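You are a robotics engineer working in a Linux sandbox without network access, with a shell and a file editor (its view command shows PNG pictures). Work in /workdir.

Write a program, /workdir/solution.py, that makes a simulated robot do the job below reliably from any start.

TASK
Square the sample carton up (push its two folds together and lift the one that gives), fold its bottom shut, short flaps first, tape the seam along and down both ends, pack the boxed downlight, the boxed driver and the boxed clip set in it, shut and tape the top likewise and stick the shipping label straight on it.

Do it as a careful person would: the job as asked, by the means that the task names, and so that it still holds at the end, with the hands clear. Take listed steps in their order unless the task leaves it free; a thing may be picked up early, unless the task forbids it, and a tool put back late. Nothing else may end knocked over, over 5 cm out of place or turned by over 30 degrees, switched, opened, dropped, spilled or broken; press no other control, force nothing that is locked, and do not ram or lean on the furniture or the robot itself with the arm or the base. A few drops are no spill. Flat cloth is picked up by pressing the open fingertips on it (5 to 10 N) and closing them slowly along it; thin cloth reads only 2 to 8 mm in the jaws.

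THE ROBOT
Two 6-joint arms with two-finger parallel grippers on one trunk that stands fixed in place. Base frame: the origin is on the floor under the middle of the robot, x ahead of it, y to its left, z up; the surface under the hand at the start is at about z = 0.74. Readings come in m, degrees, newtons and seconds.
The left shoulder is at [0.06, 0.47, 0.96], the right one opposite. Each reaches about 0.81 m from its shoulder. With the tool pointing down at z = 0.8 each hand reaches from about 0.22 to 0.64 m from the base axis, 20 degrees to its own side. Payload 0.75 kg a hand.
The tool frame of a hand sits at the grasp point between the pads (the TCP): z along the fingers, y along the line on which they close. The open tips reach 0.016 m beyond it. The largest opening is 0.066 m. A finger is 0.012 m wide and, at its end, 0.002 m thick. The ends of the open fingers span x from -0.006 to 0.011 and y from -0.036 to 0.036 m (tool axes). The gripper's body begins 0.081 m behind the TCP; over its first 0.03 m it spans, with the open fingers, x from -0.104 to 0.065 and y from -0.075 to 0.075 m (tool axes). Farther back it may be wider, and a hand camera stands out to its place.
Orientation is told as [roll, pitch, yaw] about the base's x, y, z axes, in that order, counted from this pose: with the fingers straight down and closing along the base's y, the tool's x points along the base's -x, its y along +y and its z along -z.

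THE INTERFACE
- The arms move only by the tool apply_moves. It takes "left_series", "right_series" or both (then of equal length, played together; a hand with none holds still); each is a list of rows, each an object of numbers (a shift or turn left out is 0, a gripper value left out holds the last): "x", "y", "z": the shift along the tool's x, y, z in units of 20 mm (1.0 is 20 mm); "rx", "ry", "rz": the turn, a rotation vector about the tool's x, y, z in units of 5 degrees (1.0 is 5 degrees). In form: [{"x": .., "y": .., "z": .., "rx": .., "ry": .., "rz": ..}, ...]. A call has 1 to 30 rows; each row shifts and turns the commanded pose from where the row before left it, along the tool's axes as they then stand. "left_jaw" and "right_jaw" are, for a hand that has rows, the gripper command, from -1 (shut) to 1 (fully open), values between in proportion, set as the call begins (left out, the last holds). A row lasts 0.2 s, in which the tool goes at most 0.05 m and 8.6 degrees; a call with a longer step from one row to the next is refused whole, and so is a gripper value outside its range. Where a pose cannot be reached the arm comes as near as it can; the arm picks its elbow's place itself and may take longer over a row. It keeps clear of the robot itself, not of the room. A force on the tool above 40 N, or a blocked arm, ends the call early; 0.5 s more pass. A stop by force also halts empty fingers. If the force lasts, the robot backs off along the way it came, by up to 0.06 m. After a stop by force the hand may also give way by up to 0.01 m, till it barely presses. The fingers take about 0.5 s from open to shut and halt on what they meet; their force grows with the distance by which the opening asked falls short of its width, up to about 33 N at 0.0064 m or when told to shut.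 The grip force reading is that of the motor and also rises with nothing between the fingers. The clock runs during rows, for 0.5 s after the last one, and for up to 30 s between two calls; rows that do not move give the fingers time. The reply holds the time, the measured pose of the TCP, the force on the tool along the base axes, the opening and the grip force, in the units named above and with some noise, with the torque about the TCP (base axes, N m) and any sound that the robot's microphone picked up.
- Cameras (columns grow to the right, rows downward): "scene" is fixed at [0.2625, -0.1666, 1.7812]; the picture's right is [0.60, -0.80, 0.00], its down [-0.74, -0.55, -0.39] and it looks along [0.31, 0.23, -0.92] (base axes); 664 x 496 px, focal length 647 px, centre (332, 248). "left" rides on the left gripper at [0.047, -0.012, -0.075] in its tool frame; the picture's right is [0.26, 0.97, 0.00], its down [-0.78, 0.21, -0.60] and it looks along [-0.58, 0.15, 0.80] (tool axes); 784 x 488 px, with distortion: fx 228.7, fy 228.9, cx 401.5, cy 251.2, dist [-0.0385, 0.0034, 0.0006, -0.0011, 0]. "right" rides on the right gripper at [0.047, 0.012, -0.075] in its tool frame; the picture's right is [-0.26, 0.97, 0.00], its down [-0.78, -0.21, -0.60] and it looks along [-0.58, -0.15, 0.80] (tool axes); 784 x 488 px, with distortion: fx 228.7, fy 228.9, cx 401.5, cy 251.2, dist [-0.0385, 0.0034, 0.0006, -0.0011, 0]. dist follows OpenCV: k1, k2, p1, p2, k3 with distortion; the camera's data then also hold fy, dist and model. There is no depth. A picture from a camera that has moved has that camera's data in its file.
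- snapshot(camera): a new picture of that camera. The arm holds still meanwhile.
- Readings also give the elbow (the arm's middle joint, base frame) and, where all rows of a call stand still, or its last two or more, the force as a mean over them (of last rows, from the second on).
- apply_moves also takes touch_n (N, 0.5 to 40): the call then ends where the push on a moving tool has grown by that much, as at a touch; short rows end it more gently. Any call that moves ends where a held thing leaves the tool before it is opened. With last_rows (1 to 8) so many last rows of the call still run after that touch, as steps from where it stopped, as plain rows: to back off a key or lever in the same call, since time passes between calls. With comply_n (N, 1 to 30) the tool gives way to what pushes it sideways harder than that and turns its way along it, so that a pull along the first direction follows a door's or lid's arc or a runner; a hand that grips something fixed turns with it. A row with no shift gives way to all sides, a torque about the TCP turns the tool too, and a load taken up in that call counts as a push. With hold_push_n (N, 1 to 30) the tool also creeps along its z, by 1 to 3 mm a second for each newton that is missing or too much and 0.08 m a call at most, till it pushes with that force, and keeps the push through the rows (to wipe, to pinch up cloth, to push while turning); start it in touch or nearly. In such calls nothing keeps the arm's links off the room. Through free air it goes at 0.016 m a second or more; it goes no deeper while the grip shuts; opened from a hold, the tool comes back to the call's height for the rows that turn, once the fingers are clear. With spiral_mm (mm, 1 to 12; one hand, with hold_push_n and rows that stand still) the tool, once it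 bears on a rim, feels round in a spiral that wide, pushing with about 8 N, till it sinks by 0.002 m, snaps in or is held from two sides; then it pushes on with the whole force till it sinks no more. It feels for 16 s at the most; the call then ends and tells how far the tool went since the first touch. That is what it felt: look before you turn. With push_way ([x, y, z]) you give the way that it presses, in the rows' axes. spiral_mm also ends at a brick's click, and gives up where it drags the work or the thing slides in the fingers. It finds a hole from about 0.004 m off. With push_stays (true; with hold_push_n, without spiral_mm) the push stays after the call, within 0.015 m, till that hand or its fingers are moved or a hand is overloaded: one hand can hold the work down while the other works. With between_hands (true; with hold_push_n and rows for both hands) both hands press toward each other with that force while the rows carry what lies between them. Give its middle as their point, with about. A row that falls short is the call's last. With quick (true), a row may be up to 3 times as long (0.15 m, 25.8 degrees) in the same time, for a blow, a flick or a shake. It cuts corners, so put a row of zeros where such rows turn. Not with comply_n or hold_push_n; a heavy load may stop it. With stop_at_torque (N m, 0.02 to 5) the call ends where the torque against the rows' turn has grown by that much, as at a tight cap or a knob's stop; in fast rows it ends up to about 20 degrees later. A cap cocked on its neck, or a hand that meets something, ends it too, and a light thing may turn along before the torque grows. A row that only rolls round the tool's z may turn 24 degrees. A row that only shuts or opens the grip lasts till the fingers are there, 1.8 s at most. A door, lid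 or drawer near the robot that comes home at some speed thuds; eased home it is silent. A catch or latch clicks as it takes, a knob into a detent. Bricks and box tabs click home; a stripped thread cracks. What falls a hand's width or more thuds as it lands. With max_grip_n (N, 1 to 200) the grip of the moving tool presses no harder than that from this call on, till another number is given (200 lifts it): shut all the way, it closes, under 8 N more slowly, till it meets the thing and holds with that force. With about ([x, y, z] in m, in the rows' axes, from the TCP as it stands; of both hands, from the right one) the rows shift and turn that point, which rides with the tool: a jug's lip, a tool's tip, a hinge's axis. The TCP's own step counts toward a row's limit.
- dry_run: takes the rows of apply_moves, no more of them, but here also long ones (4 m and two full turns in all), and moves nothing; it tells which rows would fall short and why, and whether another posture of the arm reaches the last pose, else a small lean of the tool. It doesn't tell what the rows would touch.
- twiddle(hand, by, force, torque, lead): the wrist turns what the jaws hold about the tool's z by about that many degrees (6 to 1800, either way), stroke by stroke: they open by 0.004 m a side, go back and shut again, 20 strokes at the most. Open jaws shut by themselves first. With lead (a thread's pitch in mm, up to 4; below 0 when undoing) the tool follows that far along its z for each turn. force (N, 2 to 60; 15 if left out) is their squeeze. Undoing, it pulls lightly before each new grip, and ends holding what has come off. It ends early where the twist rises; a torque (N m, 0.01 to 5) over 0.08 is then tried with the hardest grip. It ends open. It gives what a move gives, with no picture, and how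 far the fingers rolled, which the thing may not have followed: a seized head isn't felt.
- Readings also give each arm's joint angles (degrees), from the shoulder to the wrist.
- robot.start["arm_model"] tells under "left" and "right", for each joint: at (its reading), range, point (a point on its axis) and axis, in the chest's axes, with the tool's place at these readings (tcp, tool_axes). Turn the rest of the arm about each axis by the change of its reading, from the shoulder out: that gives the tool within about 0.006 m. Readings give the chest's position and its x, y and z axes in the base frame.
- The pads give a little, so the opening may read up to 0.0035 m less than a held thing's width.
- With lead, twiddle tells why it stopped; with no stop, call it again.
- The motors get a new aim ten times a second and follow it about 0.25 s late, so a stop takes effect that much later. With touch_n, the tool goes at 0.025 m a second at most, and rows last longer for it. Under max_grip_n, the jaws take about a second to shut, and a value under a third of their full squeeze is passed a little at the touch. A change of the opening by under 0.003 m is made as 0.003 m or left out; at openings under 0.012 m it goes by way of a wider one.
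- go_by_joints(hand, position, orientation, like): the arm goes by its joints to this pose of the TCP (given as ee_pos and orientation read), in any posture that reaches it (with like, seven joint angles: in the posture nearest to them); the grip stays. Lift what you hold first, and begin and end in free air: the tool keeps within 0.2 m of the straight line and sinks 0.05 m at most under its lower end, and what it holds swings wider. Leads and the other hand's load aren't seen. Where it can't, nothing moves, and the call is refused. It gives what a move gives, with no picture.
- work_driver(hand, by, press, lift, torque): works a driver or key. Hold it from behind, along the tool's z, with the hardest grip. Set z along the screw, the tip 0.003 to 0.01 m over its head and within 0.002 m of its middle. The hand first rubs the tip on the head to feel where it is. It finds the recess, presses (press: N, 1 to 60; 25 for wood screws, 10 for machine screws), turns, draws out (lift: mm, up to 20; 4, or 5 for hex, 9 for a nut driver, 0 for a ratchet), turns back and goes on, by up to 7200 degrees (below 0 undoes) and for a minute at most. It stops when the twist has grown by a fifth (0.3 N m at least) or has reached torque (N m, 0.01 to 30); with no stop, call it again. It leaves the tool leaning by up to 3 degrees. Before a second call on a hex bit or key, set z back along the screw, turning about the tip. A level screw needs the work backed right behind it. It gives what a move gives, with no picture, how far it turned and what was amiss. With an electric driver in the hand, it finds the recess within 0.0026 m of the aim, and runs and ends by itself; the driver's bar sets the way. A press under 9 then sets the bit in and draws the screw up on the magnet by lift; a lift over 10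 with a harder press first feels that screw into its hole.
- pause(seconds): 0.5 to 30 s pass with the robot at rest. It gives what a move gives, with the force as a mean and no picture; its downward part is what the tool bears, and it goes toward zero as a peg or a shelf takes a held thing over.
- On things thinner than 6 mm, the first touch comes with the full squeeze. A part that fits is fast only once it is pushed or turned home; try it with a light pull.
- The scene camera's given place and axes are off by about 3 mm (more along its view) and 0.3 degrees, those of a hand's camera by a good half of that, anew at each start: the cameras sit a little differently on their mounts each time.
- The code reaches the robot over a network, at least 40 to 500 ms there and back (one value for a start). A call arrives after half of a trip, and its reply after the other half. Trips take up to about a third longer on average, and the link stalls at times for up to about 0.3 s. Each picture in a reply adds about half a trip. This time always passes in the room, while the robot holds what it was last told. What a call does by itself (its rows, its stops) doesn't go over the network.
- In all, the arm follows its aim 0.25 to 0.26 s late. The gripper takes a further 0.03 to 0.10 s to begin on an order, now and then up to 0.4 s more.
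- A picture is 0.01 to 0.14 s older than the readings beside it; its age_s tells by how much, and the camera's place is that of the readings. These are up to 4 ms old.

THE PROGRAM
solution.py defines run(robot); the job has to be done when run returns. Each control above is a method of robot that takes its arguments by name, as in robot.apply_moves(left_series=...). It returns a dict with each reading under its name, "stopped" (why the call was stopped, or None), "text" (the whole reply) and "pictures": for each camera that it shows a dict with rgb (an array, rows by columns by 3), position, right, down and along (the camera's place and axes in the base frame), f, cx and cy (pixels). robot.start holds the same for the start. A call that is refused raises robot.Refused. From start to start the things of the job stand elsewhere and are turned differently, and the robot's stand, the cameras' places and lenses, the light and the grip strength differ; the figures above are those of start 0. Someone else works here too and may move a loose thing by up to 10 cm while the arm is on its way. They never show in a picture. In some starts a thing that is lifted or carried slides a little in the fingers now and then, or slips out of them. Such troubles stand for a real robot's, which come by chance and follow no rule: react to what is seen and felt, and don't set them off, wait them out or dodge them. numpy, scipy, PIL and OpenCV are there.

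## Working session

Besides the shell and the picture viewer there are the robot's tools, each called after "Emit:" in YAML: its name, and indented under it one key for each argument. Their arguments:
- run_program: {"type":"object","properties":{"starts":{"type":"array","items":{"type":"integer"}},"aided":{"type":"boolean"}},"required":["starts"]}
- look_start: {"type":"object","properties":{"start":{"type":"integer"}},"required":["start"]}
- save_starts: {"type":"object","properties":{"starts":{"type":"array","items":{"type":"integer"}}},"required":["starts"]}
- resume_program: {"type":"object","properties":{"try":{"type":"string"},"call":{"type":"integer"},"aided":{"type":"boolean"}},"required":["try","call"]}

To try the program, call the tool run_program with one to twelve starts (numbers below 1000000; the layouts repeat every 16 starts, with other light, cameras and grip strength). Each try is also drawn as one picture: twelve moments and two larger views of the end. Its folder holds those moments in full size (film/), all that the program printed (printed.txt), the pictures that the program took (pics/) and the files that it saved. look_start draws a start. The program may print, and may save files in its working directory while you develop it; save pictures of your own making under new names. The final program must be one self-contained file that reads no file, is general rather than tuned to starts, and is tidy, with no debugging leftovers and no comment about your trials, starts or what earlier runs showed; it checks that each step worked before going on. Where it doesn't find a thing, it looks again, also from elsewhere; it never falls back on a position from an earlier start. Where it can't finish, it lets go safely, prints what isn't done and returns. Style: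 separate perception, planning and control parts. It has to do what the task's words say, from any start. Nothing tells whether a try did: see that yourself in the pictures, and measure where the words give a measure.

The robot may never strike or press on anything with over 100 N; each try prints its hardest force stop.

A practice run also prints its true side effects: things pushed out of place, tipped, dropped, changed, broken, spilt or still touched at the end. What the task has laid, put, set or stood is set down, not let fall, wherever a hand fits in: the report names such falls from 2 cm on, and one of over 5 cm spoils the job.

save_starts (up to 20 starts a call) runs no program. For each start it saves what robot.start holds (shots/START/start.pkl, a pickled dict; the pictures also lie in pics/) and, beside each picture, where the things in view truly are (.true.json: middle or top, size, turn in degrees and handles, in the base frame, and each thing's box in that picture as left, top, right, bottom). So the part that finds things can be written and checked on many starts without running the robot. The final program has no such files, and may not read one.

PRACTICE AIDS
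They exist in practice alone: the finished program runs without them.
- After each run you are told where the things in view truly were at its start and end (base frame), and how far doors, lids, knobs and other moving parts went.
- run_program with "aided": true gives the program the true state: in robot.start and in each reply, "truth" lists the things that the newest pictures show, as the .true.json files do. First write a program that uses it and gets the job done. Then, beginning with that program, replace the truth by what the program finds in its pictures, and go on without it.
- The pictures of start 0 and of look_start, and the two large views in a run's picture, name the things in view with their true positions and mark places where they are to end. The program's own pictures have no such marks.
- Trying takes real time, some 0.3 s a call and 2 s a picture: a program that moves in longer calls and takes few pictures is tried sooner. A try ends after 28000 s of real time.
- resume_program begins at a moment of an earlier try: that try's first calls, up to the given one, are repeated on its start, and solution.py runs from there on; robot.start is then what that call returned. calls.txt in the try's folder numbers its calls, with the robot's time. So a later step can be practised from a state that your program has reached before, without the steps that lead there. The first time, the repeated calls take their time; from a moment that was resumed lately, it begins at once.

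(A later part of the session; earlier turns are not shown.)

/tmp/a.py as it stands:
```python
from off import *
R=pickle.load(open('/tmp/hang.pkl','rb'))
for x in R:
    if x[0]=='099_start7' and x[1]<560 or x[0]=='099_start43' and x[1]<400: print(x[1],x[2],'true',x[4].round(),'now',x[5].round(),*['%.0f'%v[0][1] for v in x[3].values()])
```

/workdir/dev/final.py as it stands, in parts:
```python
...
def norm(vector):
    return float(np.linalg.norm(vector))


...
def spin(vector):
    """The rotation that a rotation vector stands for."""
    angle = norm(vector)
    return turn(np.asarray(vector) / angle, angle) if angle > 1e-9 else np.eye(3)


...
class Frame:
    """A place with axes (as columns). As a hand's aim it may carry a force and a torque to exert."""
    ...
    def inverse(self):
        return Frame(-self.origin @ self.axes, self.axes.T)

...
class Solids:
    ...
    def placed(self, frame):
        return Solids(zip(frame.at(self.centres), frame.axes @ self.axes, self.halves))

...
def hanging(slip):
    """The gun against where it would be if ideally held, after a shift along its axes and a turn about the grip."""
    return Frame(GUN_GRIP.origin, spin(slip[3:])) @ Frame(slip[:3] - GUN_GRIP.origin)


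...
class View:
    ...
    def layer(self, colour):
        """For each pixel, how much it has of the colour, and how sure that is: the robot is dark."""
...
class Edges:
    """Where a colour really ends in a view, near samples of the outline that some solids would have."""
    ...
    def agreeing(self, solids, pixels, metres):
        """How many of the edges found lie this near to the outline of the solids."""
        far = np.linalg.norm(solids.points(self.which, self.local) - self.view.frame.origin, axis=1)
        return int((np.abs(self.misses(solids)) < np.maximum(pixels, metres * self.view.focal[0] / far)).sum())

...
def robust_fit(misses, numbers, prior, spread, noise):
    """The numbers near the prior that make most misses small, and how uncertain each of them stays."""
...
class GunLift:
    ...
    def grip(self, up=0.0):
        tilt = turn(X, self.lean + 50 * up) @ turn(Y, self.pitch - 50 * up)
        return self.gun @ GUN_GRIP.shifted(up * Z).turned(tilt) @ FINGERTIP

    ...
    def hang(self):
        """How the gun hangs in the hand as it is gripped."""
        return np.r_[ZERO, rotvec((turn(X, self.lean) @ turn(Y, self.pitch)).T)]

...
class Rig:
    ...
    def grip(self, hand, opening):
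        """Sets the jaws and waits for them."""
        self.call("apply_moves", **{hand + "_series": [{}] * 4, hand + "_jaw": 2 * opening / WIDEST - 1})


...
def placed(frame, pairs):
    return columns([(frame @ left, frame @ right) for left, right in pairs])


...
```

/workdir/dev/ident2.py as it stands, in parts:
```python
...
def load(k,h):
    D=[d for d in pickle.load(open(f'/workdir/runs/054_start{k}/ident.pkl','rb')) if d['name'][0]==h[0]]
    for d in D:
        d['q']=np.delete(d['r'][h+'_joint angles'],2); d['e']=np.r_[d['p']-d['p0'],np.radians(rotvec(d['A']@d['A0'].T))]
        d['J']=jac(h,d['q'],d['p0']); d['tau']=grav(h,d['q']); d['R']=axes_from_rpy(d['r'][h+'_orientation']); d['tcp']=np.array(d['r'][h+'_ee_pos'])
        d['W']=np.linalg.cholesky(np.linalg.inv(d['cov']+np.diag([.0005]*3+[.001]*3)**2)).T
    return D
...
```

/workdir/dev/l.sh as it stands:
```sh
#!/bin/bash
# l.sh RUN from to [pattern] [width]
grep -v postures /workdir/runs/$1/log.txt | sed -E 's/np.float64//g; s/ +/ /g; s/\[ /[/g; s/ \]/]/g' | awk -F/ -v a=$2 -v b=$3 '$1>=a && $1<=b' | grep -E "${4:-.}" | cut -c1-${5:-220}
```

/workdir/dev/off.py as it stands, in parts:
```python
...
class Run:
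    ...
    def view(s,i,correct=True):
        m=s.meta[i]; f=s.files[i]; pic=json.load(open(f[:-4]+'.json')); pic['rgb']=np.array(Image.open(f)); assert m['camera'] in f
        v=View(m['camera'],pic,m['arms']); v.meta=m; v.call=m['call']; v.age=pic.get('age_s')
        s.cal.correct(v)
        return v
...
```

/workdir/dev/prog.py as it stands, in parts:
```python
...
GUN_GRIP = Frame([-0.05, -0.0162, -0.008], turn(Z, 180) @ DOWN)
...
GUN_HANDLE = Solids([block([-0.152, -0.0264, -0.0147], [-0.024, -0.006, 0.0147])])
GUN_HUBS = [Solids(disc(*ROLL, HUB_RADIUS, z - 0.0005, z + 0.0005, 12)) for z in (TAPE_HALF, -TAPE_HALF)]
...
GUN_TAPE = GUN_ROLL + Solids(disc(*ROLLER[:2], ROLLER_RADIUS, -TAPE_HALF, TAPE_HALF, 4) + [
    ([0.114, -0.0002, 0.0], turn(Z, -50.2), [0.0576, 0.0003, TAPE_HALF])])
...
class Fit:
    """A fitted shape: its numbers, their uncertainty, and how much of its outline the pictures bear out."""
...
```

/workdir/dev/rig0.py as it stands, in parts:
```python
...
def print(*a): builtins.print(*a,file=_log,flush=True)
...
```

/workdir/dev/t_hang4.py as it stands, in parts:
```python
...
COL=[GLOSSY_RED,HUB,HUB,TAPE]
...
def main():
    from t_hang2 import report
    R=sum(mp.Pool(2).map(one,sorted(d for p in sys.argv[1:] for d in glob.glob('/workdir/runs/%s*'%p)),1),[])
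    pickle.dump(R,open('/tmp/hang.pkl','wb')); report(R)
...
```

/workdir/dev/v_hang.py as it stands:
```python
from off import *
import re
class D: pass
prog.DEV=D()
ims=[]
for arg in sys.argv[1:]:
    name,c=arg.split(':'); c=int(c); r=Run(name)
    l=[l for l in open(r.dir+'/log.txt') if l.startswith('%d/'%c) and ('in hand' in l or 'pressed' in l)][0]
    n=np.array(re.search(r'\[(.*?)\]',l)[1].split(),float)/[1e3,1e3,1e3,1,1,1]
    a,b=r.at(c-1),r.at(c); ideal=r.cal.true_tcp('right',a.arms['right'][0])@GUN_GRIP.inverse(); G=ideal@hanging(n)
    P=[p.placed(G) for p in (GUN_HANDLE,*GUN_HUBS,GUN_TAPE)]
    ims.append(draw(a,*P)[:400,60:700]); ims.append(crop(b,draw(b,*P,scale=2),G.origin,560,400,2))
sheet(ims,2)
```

```bash
cd /workdir && cat > dev/t_hang5.py <<'E'
from off import *
import t_hang4 as T
from t_hang4 import COL,K
def fit12(a,b,ideal,start,prior,spread,reaches,noises):
    cam=a.frame; grip=ideal@GUN_GRIP
    def err(v): return grip@Frame(v[6:9],spin(v[9:]))@grip.inverse()
    def gun(v): return err(v)@ideal@hanging(v[:6])
    def parts(v): return [p.placed(gun(v)) for p in (GUN_HANDLE,*GUN_HUBS,GUN_TAPE)]
    for v in (a,b):
        if not hasattr(v,'L'): v.L=[v.layer(c) for c in COL]
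    numbers=start
    def misses(values):
        P=parts(values); f=err(values)@cam
        return np.concatenate([found.misses(P[k],f)/noises[0] if found.view is a else found.misses(P[k])/noises[1] for k,found in edges])
    for reach in reaches:
        solids=parts(numbers); a.frame=err(numbers)@cam
        screens=[[p for p in solids if p is not own] for own in solids]
        edges=[(k,Edges(view,view.L[k],solids[k],reach if view is a else min(reach,12),sum(screens[k][1:],screens[k][0]))) for view in (a,b) for k in range(4)]
        numbers,doubt=robust_fit(misses,numbers,prior,spread,max(0.5,reach/8))
    solids=parts(numbers); a.frame=err(numbers)@cam
    f=Fit(numbers,doubt,sum(f.agreeing(solids[k],0.45*reaches[-1],0) for k,f in edges),sum(f.expected for _,f in edges)); a.frame=cam
    return gun(numbers),f
class Track:
    def __init__(s,first,step,noises): s.first,s.step,s.noises=np.array(first)/np.r_[K,K],np.array(step)/np.r_[K,K],noises
    def __call__(s,a,b,ideal,n,lift,pressed):
        if lift is not None: s.h=np.r_[lift,np.zeros(6)]
        g=s.h.copy(); g[5]=n[5]; o=g.copy(); o[[0,4]]=n[[0,4]]
        G,f=max((fit12(a,b,ideal,x,g,s.first if lift is not None else s.step,(24,12,7),s.noises) for x in ((g,o) if norm((g-o)[:6]*K)>3 else (g,))),key=lambda f:f[1].merit)
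        if not pressed: s.h=f.numbers.copy()
        return G,f
T.VARS={'A':Track([4,2,3,2,6,2, 3,3,3,1,1,1],[3,.3,1,2,4,4, 2,2,2,.7,.7,.7],(1,1)),
        'B':Track([4,2,3,2,6,2, 3,3,3,1,1,1],[3,.3,1,2,4,4, 2,2,2,.7,.7,.7],(2.5,1.5))}
if __name__=='__main__': T.main()
E
time ./py dev/t_hang5.py 099;  ./py /tmp/a.py
```

```text
far    now  29 mean [-1.   0.7 -1.2] sd [2.7 2.  1.8] y range -3 5 
far    A    29 mean [-0.2 -1.9 -1.8] sd [2.7 6.4 4.9] y range -33 5 share 0.69
far    B    29 mean [-0.3 -1.9 -1.7] sd [2.5 5.8 5.1] y range -30 4 share 0.69
Pfar   now  29 mean [-4.6 -3.8 -3.7] sd [6.6 9.9 4.6] y range -31 5 
Pfar   A    29 mean [-2.9 -6.1 -4. ] sd [ 6.6 11.4  6.8] y range -33 4 share 0.59
Pfar   B    29 mean [-2.5 -5.1 -3.6] sd [5.9 8.8 6.6] y range -27 4 share 0.58
top0   now  29 mean [-1.6  3.  -0.5] sd [2.3 6.6 1.7] y range -4 25 
top0   A    29 mean [-2.9 -2.3 -1.7] sd [3.3 4.8 4.5] y range -21 9 share 0.58
top0   B    29 mean [-3.2 -2.9 -1.9] sd [3.1 4.4 5.5] y range -17 8 share 0.56
top1   now  29 mean [-2.   3.5 -0.1] sd [2.3 9.  1.7] y range -5 26 
top1   A    29 mean [-3.  -2.3 -0.7] sd [1.8 3.3 1.6] y range -8 5 share 0.53
top1   B    29 mean [-2.8 -2.1 -0.4] sd [1.7 3.7 1.5] y range -9 8 share 0.53
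near   now  36 mean [-0.3  2.5  1.2] sd [2.9 6.8 3.5] y range -9 17 
near   A    36 mean [-1.8 -4.8  2.6] sd [2.3 5.5 2.3] y range -20 6 share 0.50
near   B    36 mean [-1.4 -4.9  2.6] sd [2.1 5.8 2.3] y range -20 7 share 0.50
Pnear  now  36 mean [0.1 0.  1.2] sd [2.9 7.5 3.5] y range -24 15 
Pnear  A    36 mean [-0.4 -5.4  1.7] sd [2.1 6.  2.6] y range -25 5 share 0.57
Pnear  B    36 mean [-0.1 -5.9  1.6] sd [2.  5.7 2.1] y range -23 5 share 0.58
286 other true [-2.  2. -1. -7. -6. -1.] now [-0.  3. -2. -6. -6. -0.] 2 2 1
291 far true [-1. -1.  0. -7. -7. -1.] now [-0.  2. -0. -7. -7. -1.] 0 0 0
301 Pfar true [ 0. -1. -0. -6. -5.  2.] now [-1.  2. -0. -6. -5.  2.] -0 -0 -0
313 top0 true [ 1. -2.  2. -5. -2.  1.] now [ 4.  1.  2. -3. -3.  0.] -2 -3 -3
333 top1 true [ 2. -1. -0. -4. -3.  1.] now [ 3.  1.  2. -4. -3. -0.] -5 -6 -6
342 near true [ 1. -2.  2. -2. -2. -1.] now [ 4.  4.  0.  3. -2.  1.] 3 -7 -7
355 Pnear true [ 2. -2.  1.  2. -6. -7.] now [ 4.  1.  1.  0. -6. -8.] -2 -6 -7
373 other true [ 3. -2. -1.  2. -3. -5.] now [ 4.  2.  1.  1. -4. -6.] -5 -9 -7
378 other true [ 1. -0. -1.  2. -3. -5.] now [ 5.  1.  1.  1. -3. -6.] -5 -10 -8
333 other true [ 8.  4.  2. -7.  1.  0.] now [ 3. -0.  5. -7.  1. -0.] 1 4 5
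338 far true [ 4.  3.  6. -6.  1.  0.] now [ 4. -2.  4. -6.  1. -0.] 2 1 2
349 Pfar true [ 3.  3.  6. -7.  1.  2.] now [ 4. -2.  5. -5.  2.  2.] 4 4 4
362 top0 true [ 5.  3.  8. -7.  4.  1.] now [ 2.  3. -1.  3.  8.  1.] 25 2 -1
382 top1 true [ 5.  5.  6. -5.  2.  0.] now [ 2.  4. -2.  2.  6.  1.] 26 -0 2
391 near true [ 5.  3.  9. -7.  2. -0.] now [10.  1.  2. -5.  4.  0.] 12 6 7
404 Pnear true [ 1.  2.  9. -4.  1. -4.] now [10.  1.  4. -2.  2. -4.] 10 4 4
422 other true [ 2. -5.  4.  4. -9. -4.] now [ 2.  2.  4. 10. -7. -4.] 8 -3 -3
427 other true [-1. -5.  7.  3. -9. -4.] now [ 3. -0.  6.  4. -8. -4.] 3 -1 0
483 other true [ 9.  5. -2. -8.  2.  0.] now [ 2. -0.  5. -7.  2. -0.] 0 4 4
488 far true [ 2.  3.  4. -8.  2. -0.] now [ 3. -2.  4. -6.  2.  0.] 3 2 4
500 Pfar true [ 3.  3.  4. -6.  3.  3.] now [ 3. -2.  4. -5.  4.  3.] 3 3 3
513 top0 true [ 5.  4.  7. -4.  5.  1.] now [3. 2. 2. 4. 7. 1.] 14 -1 -2
533 top1 true [ 4.  3.  8. -8.  4.  1.] now [ 2.  3. -2.  2.  7.  1.] 26 5 8
542 near true [ 3.  3. 10. -5.  4. -1.] now [ 2.  1.  3. -3.  5. -0.] 10 4 7
555 Pnear true [ 4.  4. 10. -2.  3. -8.] now [ 3.  3.  2.  2.  4. -8.] 15 4 5
real	1m47.977s
user	3m3.310s
sys	0m0.831s
```

```bash
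cd /workdir && cat > /tmp/b.py <<'E'
from off import *
R=pickle.load(open('/tmp/hang.pkl','rb')); V=sys.argv[1]; lim=float(sys.argv[2])
for x in R:
    e,f=x[3][V]
    if x[2]!='other' and (abs(e[1]+3)>lim or abs(e[0])>lim+2 or abs(e[2])>lim+2): print(x[0][4:],x[1],x[2],'true',x[4].round().astype(int),'now',x[5].round().astype(int),'new',(f.numbers*np.r_[[1e3]*3,[1]*3,[1e3]*3,[1]*3]).round().astype(int),'%.2f'%f.share,x[3]['now'][0].round().astype(int),e.round().astype(int))
E
./py /tmp/b.py A 8 | sed -E 's/ +/ /g; s/\[ /[/g'
```

```text
start1 744 Pfar true [9 -2 5 -4 5 15] now [7 1 1 -3 -1 11] new [8 0 2 -4 -2 10 1 0 1 0 0 0] 0.52 [-10 -16 -11] [-12 -20 -9]
start14 752 Pfar true [5 0 0 -4 8 18] now [7 0 -2 -3 -2 12] new [7 0 -2 -4 -2 12 -1 -1 -1 0 0 0] 0.55 [-21 -30 -13] [-20 -33 -13]
start14 775 Pfar true [13 0 3 -6 14 18] now [14 0 2 -1 5 12] new [14 -1 2 -1 5 12 -1 -1 0 0 1 0] 0.53 [-20 -29 -13] [-18 -31 -13]
start14 793 Pfar true [18 0 4 -6 17 18] now [16 -1 4 0 8 12] new [17 -1 2 -3 8 12 0 -1 -1 0 1 0] 0.45 [-21 -31 -15] [-18 -33 -13]
start17 310 far true [2 1 5 -5 -1 -1] now [1 1 -2 -7 -2 0] new [1 1 -2 -7 -2 0 0 0 1 0 0 0] 0.83 [2 4 0] [2 5 0]
start17 340 top0 true [7 0 6 -2 7 0] now [6 0 0 0 7 0] new [6 0 -1 0 7 1 0 2 1 0 0 1] 0.73 [-2 5 -2] [-3 9 -1]
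start21 360 near true [3 1 -2 -2 2 1] now [2 2 -2 0 3 0] new [4 1 0 -2 -1 -1 -1 -1 0 0 1 0] 0.55 [-3 4 0] [-5 -14 4]
start21 785 Pnear true [3 2 0 0 8 -10] now [7 -1 2 -4 2 -12] new [7 0 2 -1 3 -11 0 -1 1 0 1 0] 0.55 [-3 -24 8] [-1 -20 6]
start21 789 near true [4 2 -1 -1 8 -10] now [7 6 -2 10 4 -9] new [7 0 1 -2 4 -11 0 -1 1 0 1 0] 0.60 [7 -2 -3] [-1 -19 5]
start21 797 Pnear true [4 3 0 0 8 -10] now [6 8 1 15 5 -10] new [8 0 2 -2 2 -12 0 0 2 0 1 0] 0.51 [5 3 -3] [-1 -25 4]
start34 426 far true [32 1 1 -3 4 -3] now [30 0 -1 3 2 -3] new [9 -4 -2 -9 -4 -6 1 1 -1 0 1 0] 0.36 [-2 0 -3] [-12 -33 -26]
start34 443 Pfar true [35 1 0 -1 4 13] now [32 -2 -3 1 2 12] new [13 -4 -3 -4 -4 9 1 1 -1 0 1 0] 0.37 [-6 -4 -6] [-7 -33 -31]
start34 456 top0 true [39 1 0 0 5 0] now [36 0 -2 8 3 0] new [13 -3 -2 -4 1 -1 1 2 -2 0 0 0] 0.36 [-4 -1 -2] [-17 -21 -24]
start34 603 near true [18 4 2 4 7 -14] now [18 1 3 5 6 -14] new [17 -2 3 -1 6 -14 -1 -3 0 0 3 0] 0.55 [-3 -3 2] [-5 -20 -1]
start34 613 Pnear true [19 4 3 4 7 -16] now [19 1 4 4 6 -16] new [19 -2 3 -2 7 -16 0 -3 0 0 3 0] 0.46 [-2 -3 2] [-2 -17 -1]
start35 366 near true [4 -2 2 -4 1 0] now [7 1 1 -4 -2 -2] new [7 1 3 -3 -1 -2 0 2 -1 0 2 0] 0.45 [-1 -9 3] [-2 -13 4]
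start44 409 Pnear true [4 -3 10 -4 -4 -4] now [3 1 0 0 -4 -4] new [4 1 2 -1 -5 -4 2 1 3 0 2 0] 0.51 [1 12 -4] [0 5 0]
start7 391 near true [5 3 9 -7 2 0] now [10 1 2 -5 4 0] new [3 0 4 -5 3 0 1 -8 -1 0 0 0] 0.46 [3 12 6] [1 6 -2]
start7 533 top1 true [4 3 8 -8 4 1] now [2 3 -2 2 7 1] new [2 0 2 -3 5 1 -1 -3 -3 0 1 0] 0.44 [-1 26 0] [-2 5 -2]
```

```bash
cd /workdir && ./py dev/v_hang.py 099_start14:752 099_start21:785 && dev/l.sh 099_start14 738 812 "G (seen|run|z|ready)" 120
```

```text
740/1641 G ready true [-149 6 -37] est [-146 5 -36] aim [-145 5 -36] turn [0. -0. 0.3] F [-2 -1 -7] tw -0.00 op 21.9 box
749/1656 G z -36 pry 19 rips 1 true [-148 6 -37] est [-85 6 8] aim [-84 5 7] turn [-0. 0. 18.8] F [-2 2 -4] tw -0.88 op 
752/1658 G seen 23 -23 true [-134 -5 -35] est [-85 6 9] aim [-84 5 7] turn [-0.6 3.5 18.7] F [-2 1 -4] tw -0.84 op 26.8 
762/1674 G ready true [-148 2 -37] est [-145 2 -36] aim [-146 2 -36] turn [-0.6 3.5 0.5] F [0 1 -2] tw 0.03 op 21.7 box 
772/1690 G z -36 pry 17 rips 0 true [-147 2 -37] est [-89 2 0] aim [-88 2 2] turn [-0.7 3.8 17.2] F [1 4 -4] tw -0.94 op
775/1692 G seen 28 -29 true [-135 -9 -40] est [-89 1 0] aim [-88 2 2] turn [-1.2 6.6 16.2] F [0 4 -3] tw -0.92 op 26.2 b
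783/1709 G ready true [-148 6 -37] est [-145 3 -36] aim [-146 2 -36] turn [-1.1 5.8 0.5] F [-4 -5 -6] tw -0.08 op 21.9 b
790/1721 G z -36 pry 13 rips 0 true [-147 6 -36] est [-97 1 -4] aim [-97 2 -7] turn [-0.9 5.2 13.3] F [0 4 -3] tw -1.01 
793/1722 G seen 30 -19 true [-135 -3 -33] est [-97 1 -4] aim [-97 2 -7] turn [-1.4 7.6 12.5] F [-1 3 -4] tw -0.89 op 26.
797/1732 G run -61 p16 rips 2 true [-135 -2 -58] est [-94 1 -23] aim [-91 2 -26] turn [-1.3 7.3 14.2] F [-1 4 -3] tw -0.
800/1737 G run -16 p16 rips 4 true [-136 -1 -20] est [-93 3 16] aim [-91 2 19] turn [-1.4 7.7 15.] F [-4 0 -9] tw -0.87 
```

View /workdir/pics/m.png

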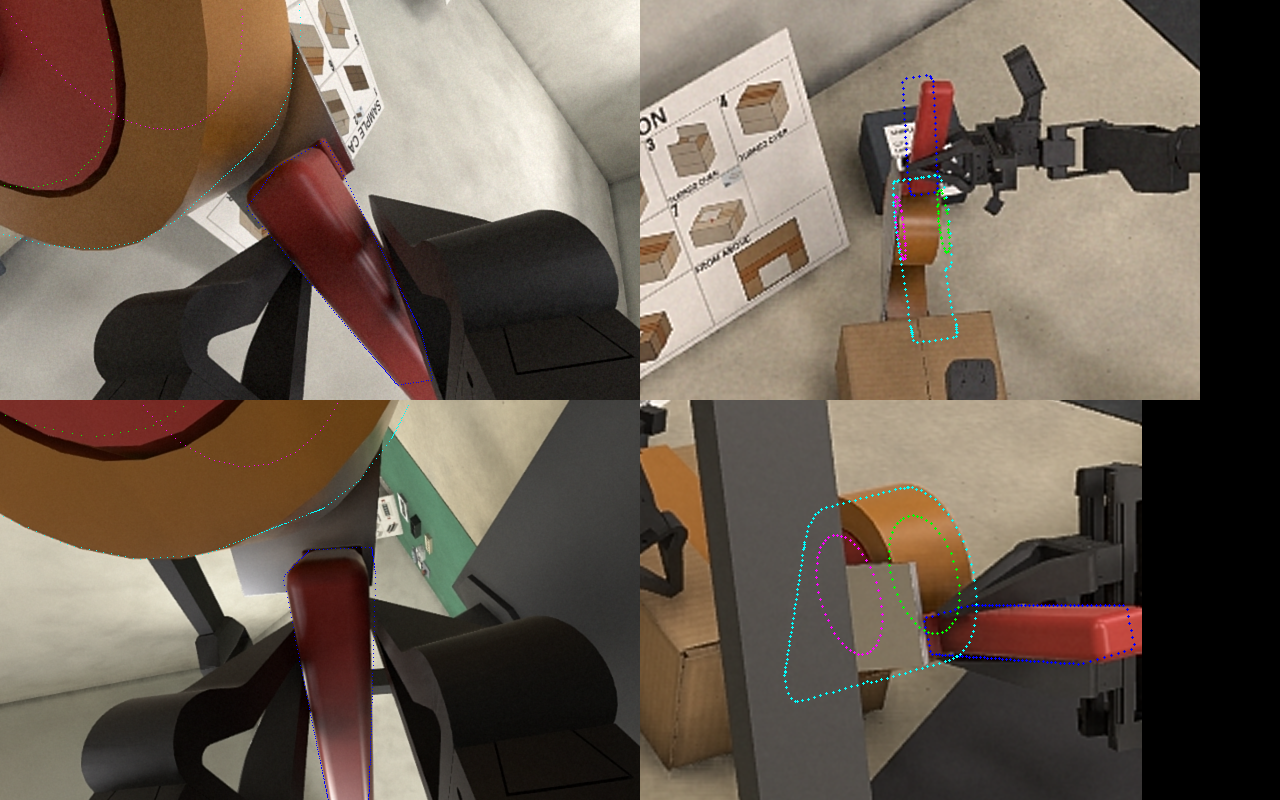

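```bash
cd /workdir; ls; ls dev dev/src; wc dev/src/*.py dev/final.py; cat solution.py
```

```text
dev
pics
py
runs
shots
show_true.py
solution.py
start0
dev:
__pycache__
base.py
boxpnp.py
build.py
cam.py
cmodel.py
dry.py
dry_more.py
dryall.sh
ed.py
exp
final.py
final_090.py
fitcore.py
glog.sh
harness.py
ident.py
ident2.py
ident3.py
kin.py
l.sh
lastpics.py
layouts.json
layouts.py
logs.sh
mont.py
off.py
out.sh
pair.py
pic.py
prog.py
rig0.py
seams.py
search_tape.py
src
src_094
st2.py
st3.py
state
stub.py
t1.py
t_boxes.py
t_cal.py
t_find.py
t_hang.py
t_hang2.py
t_hang3.py
t_hang4.py
t_hang5.py
t_sag.py
t_seam.py
t_slide.py
tl.sh
v_hang.py
walls.py

dev/src:
10_geometry.py
20_shapes.py
30_perception.py
40_planning.py
42_plan_room.py
44_plan_carton.py
46_plan_flaps.py
47_plan_tape.py
48_plan_packing.py
49_plan_label.py
50_control.py
60_job.py
   228   1010   8213 dev/src/10_geometry.py
   229   1373  10525 dev/src/20_shapes.py
   632   4071  33364 dev/src/30_perception.py
    71    434   3240 dev/src/40_planning.py
   194   1200   9432 dev/src/42_plan_room.py
   133    985   6823 dev/src/44_plan_carton.py
    81    580   3961 dev/src/46_plan_flaps.py
   122    912   6417 dev/src/47_plan_tape.py
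    68    421   3466 dev/src/48_plan_packing.py
    72    477   3687 dev/src/49_plan_label.py
   275   1495  13798 dev/src/50_control.py
   863   4282  43569 dev/src/60_job.py
  2904  16791 142321 dev/final.py
  5872  34031 288816 total
import sys; sys.path.insert(0,'/workdir/dev')
import harness
def run(robot): harness.run(robot,tries=3)
```

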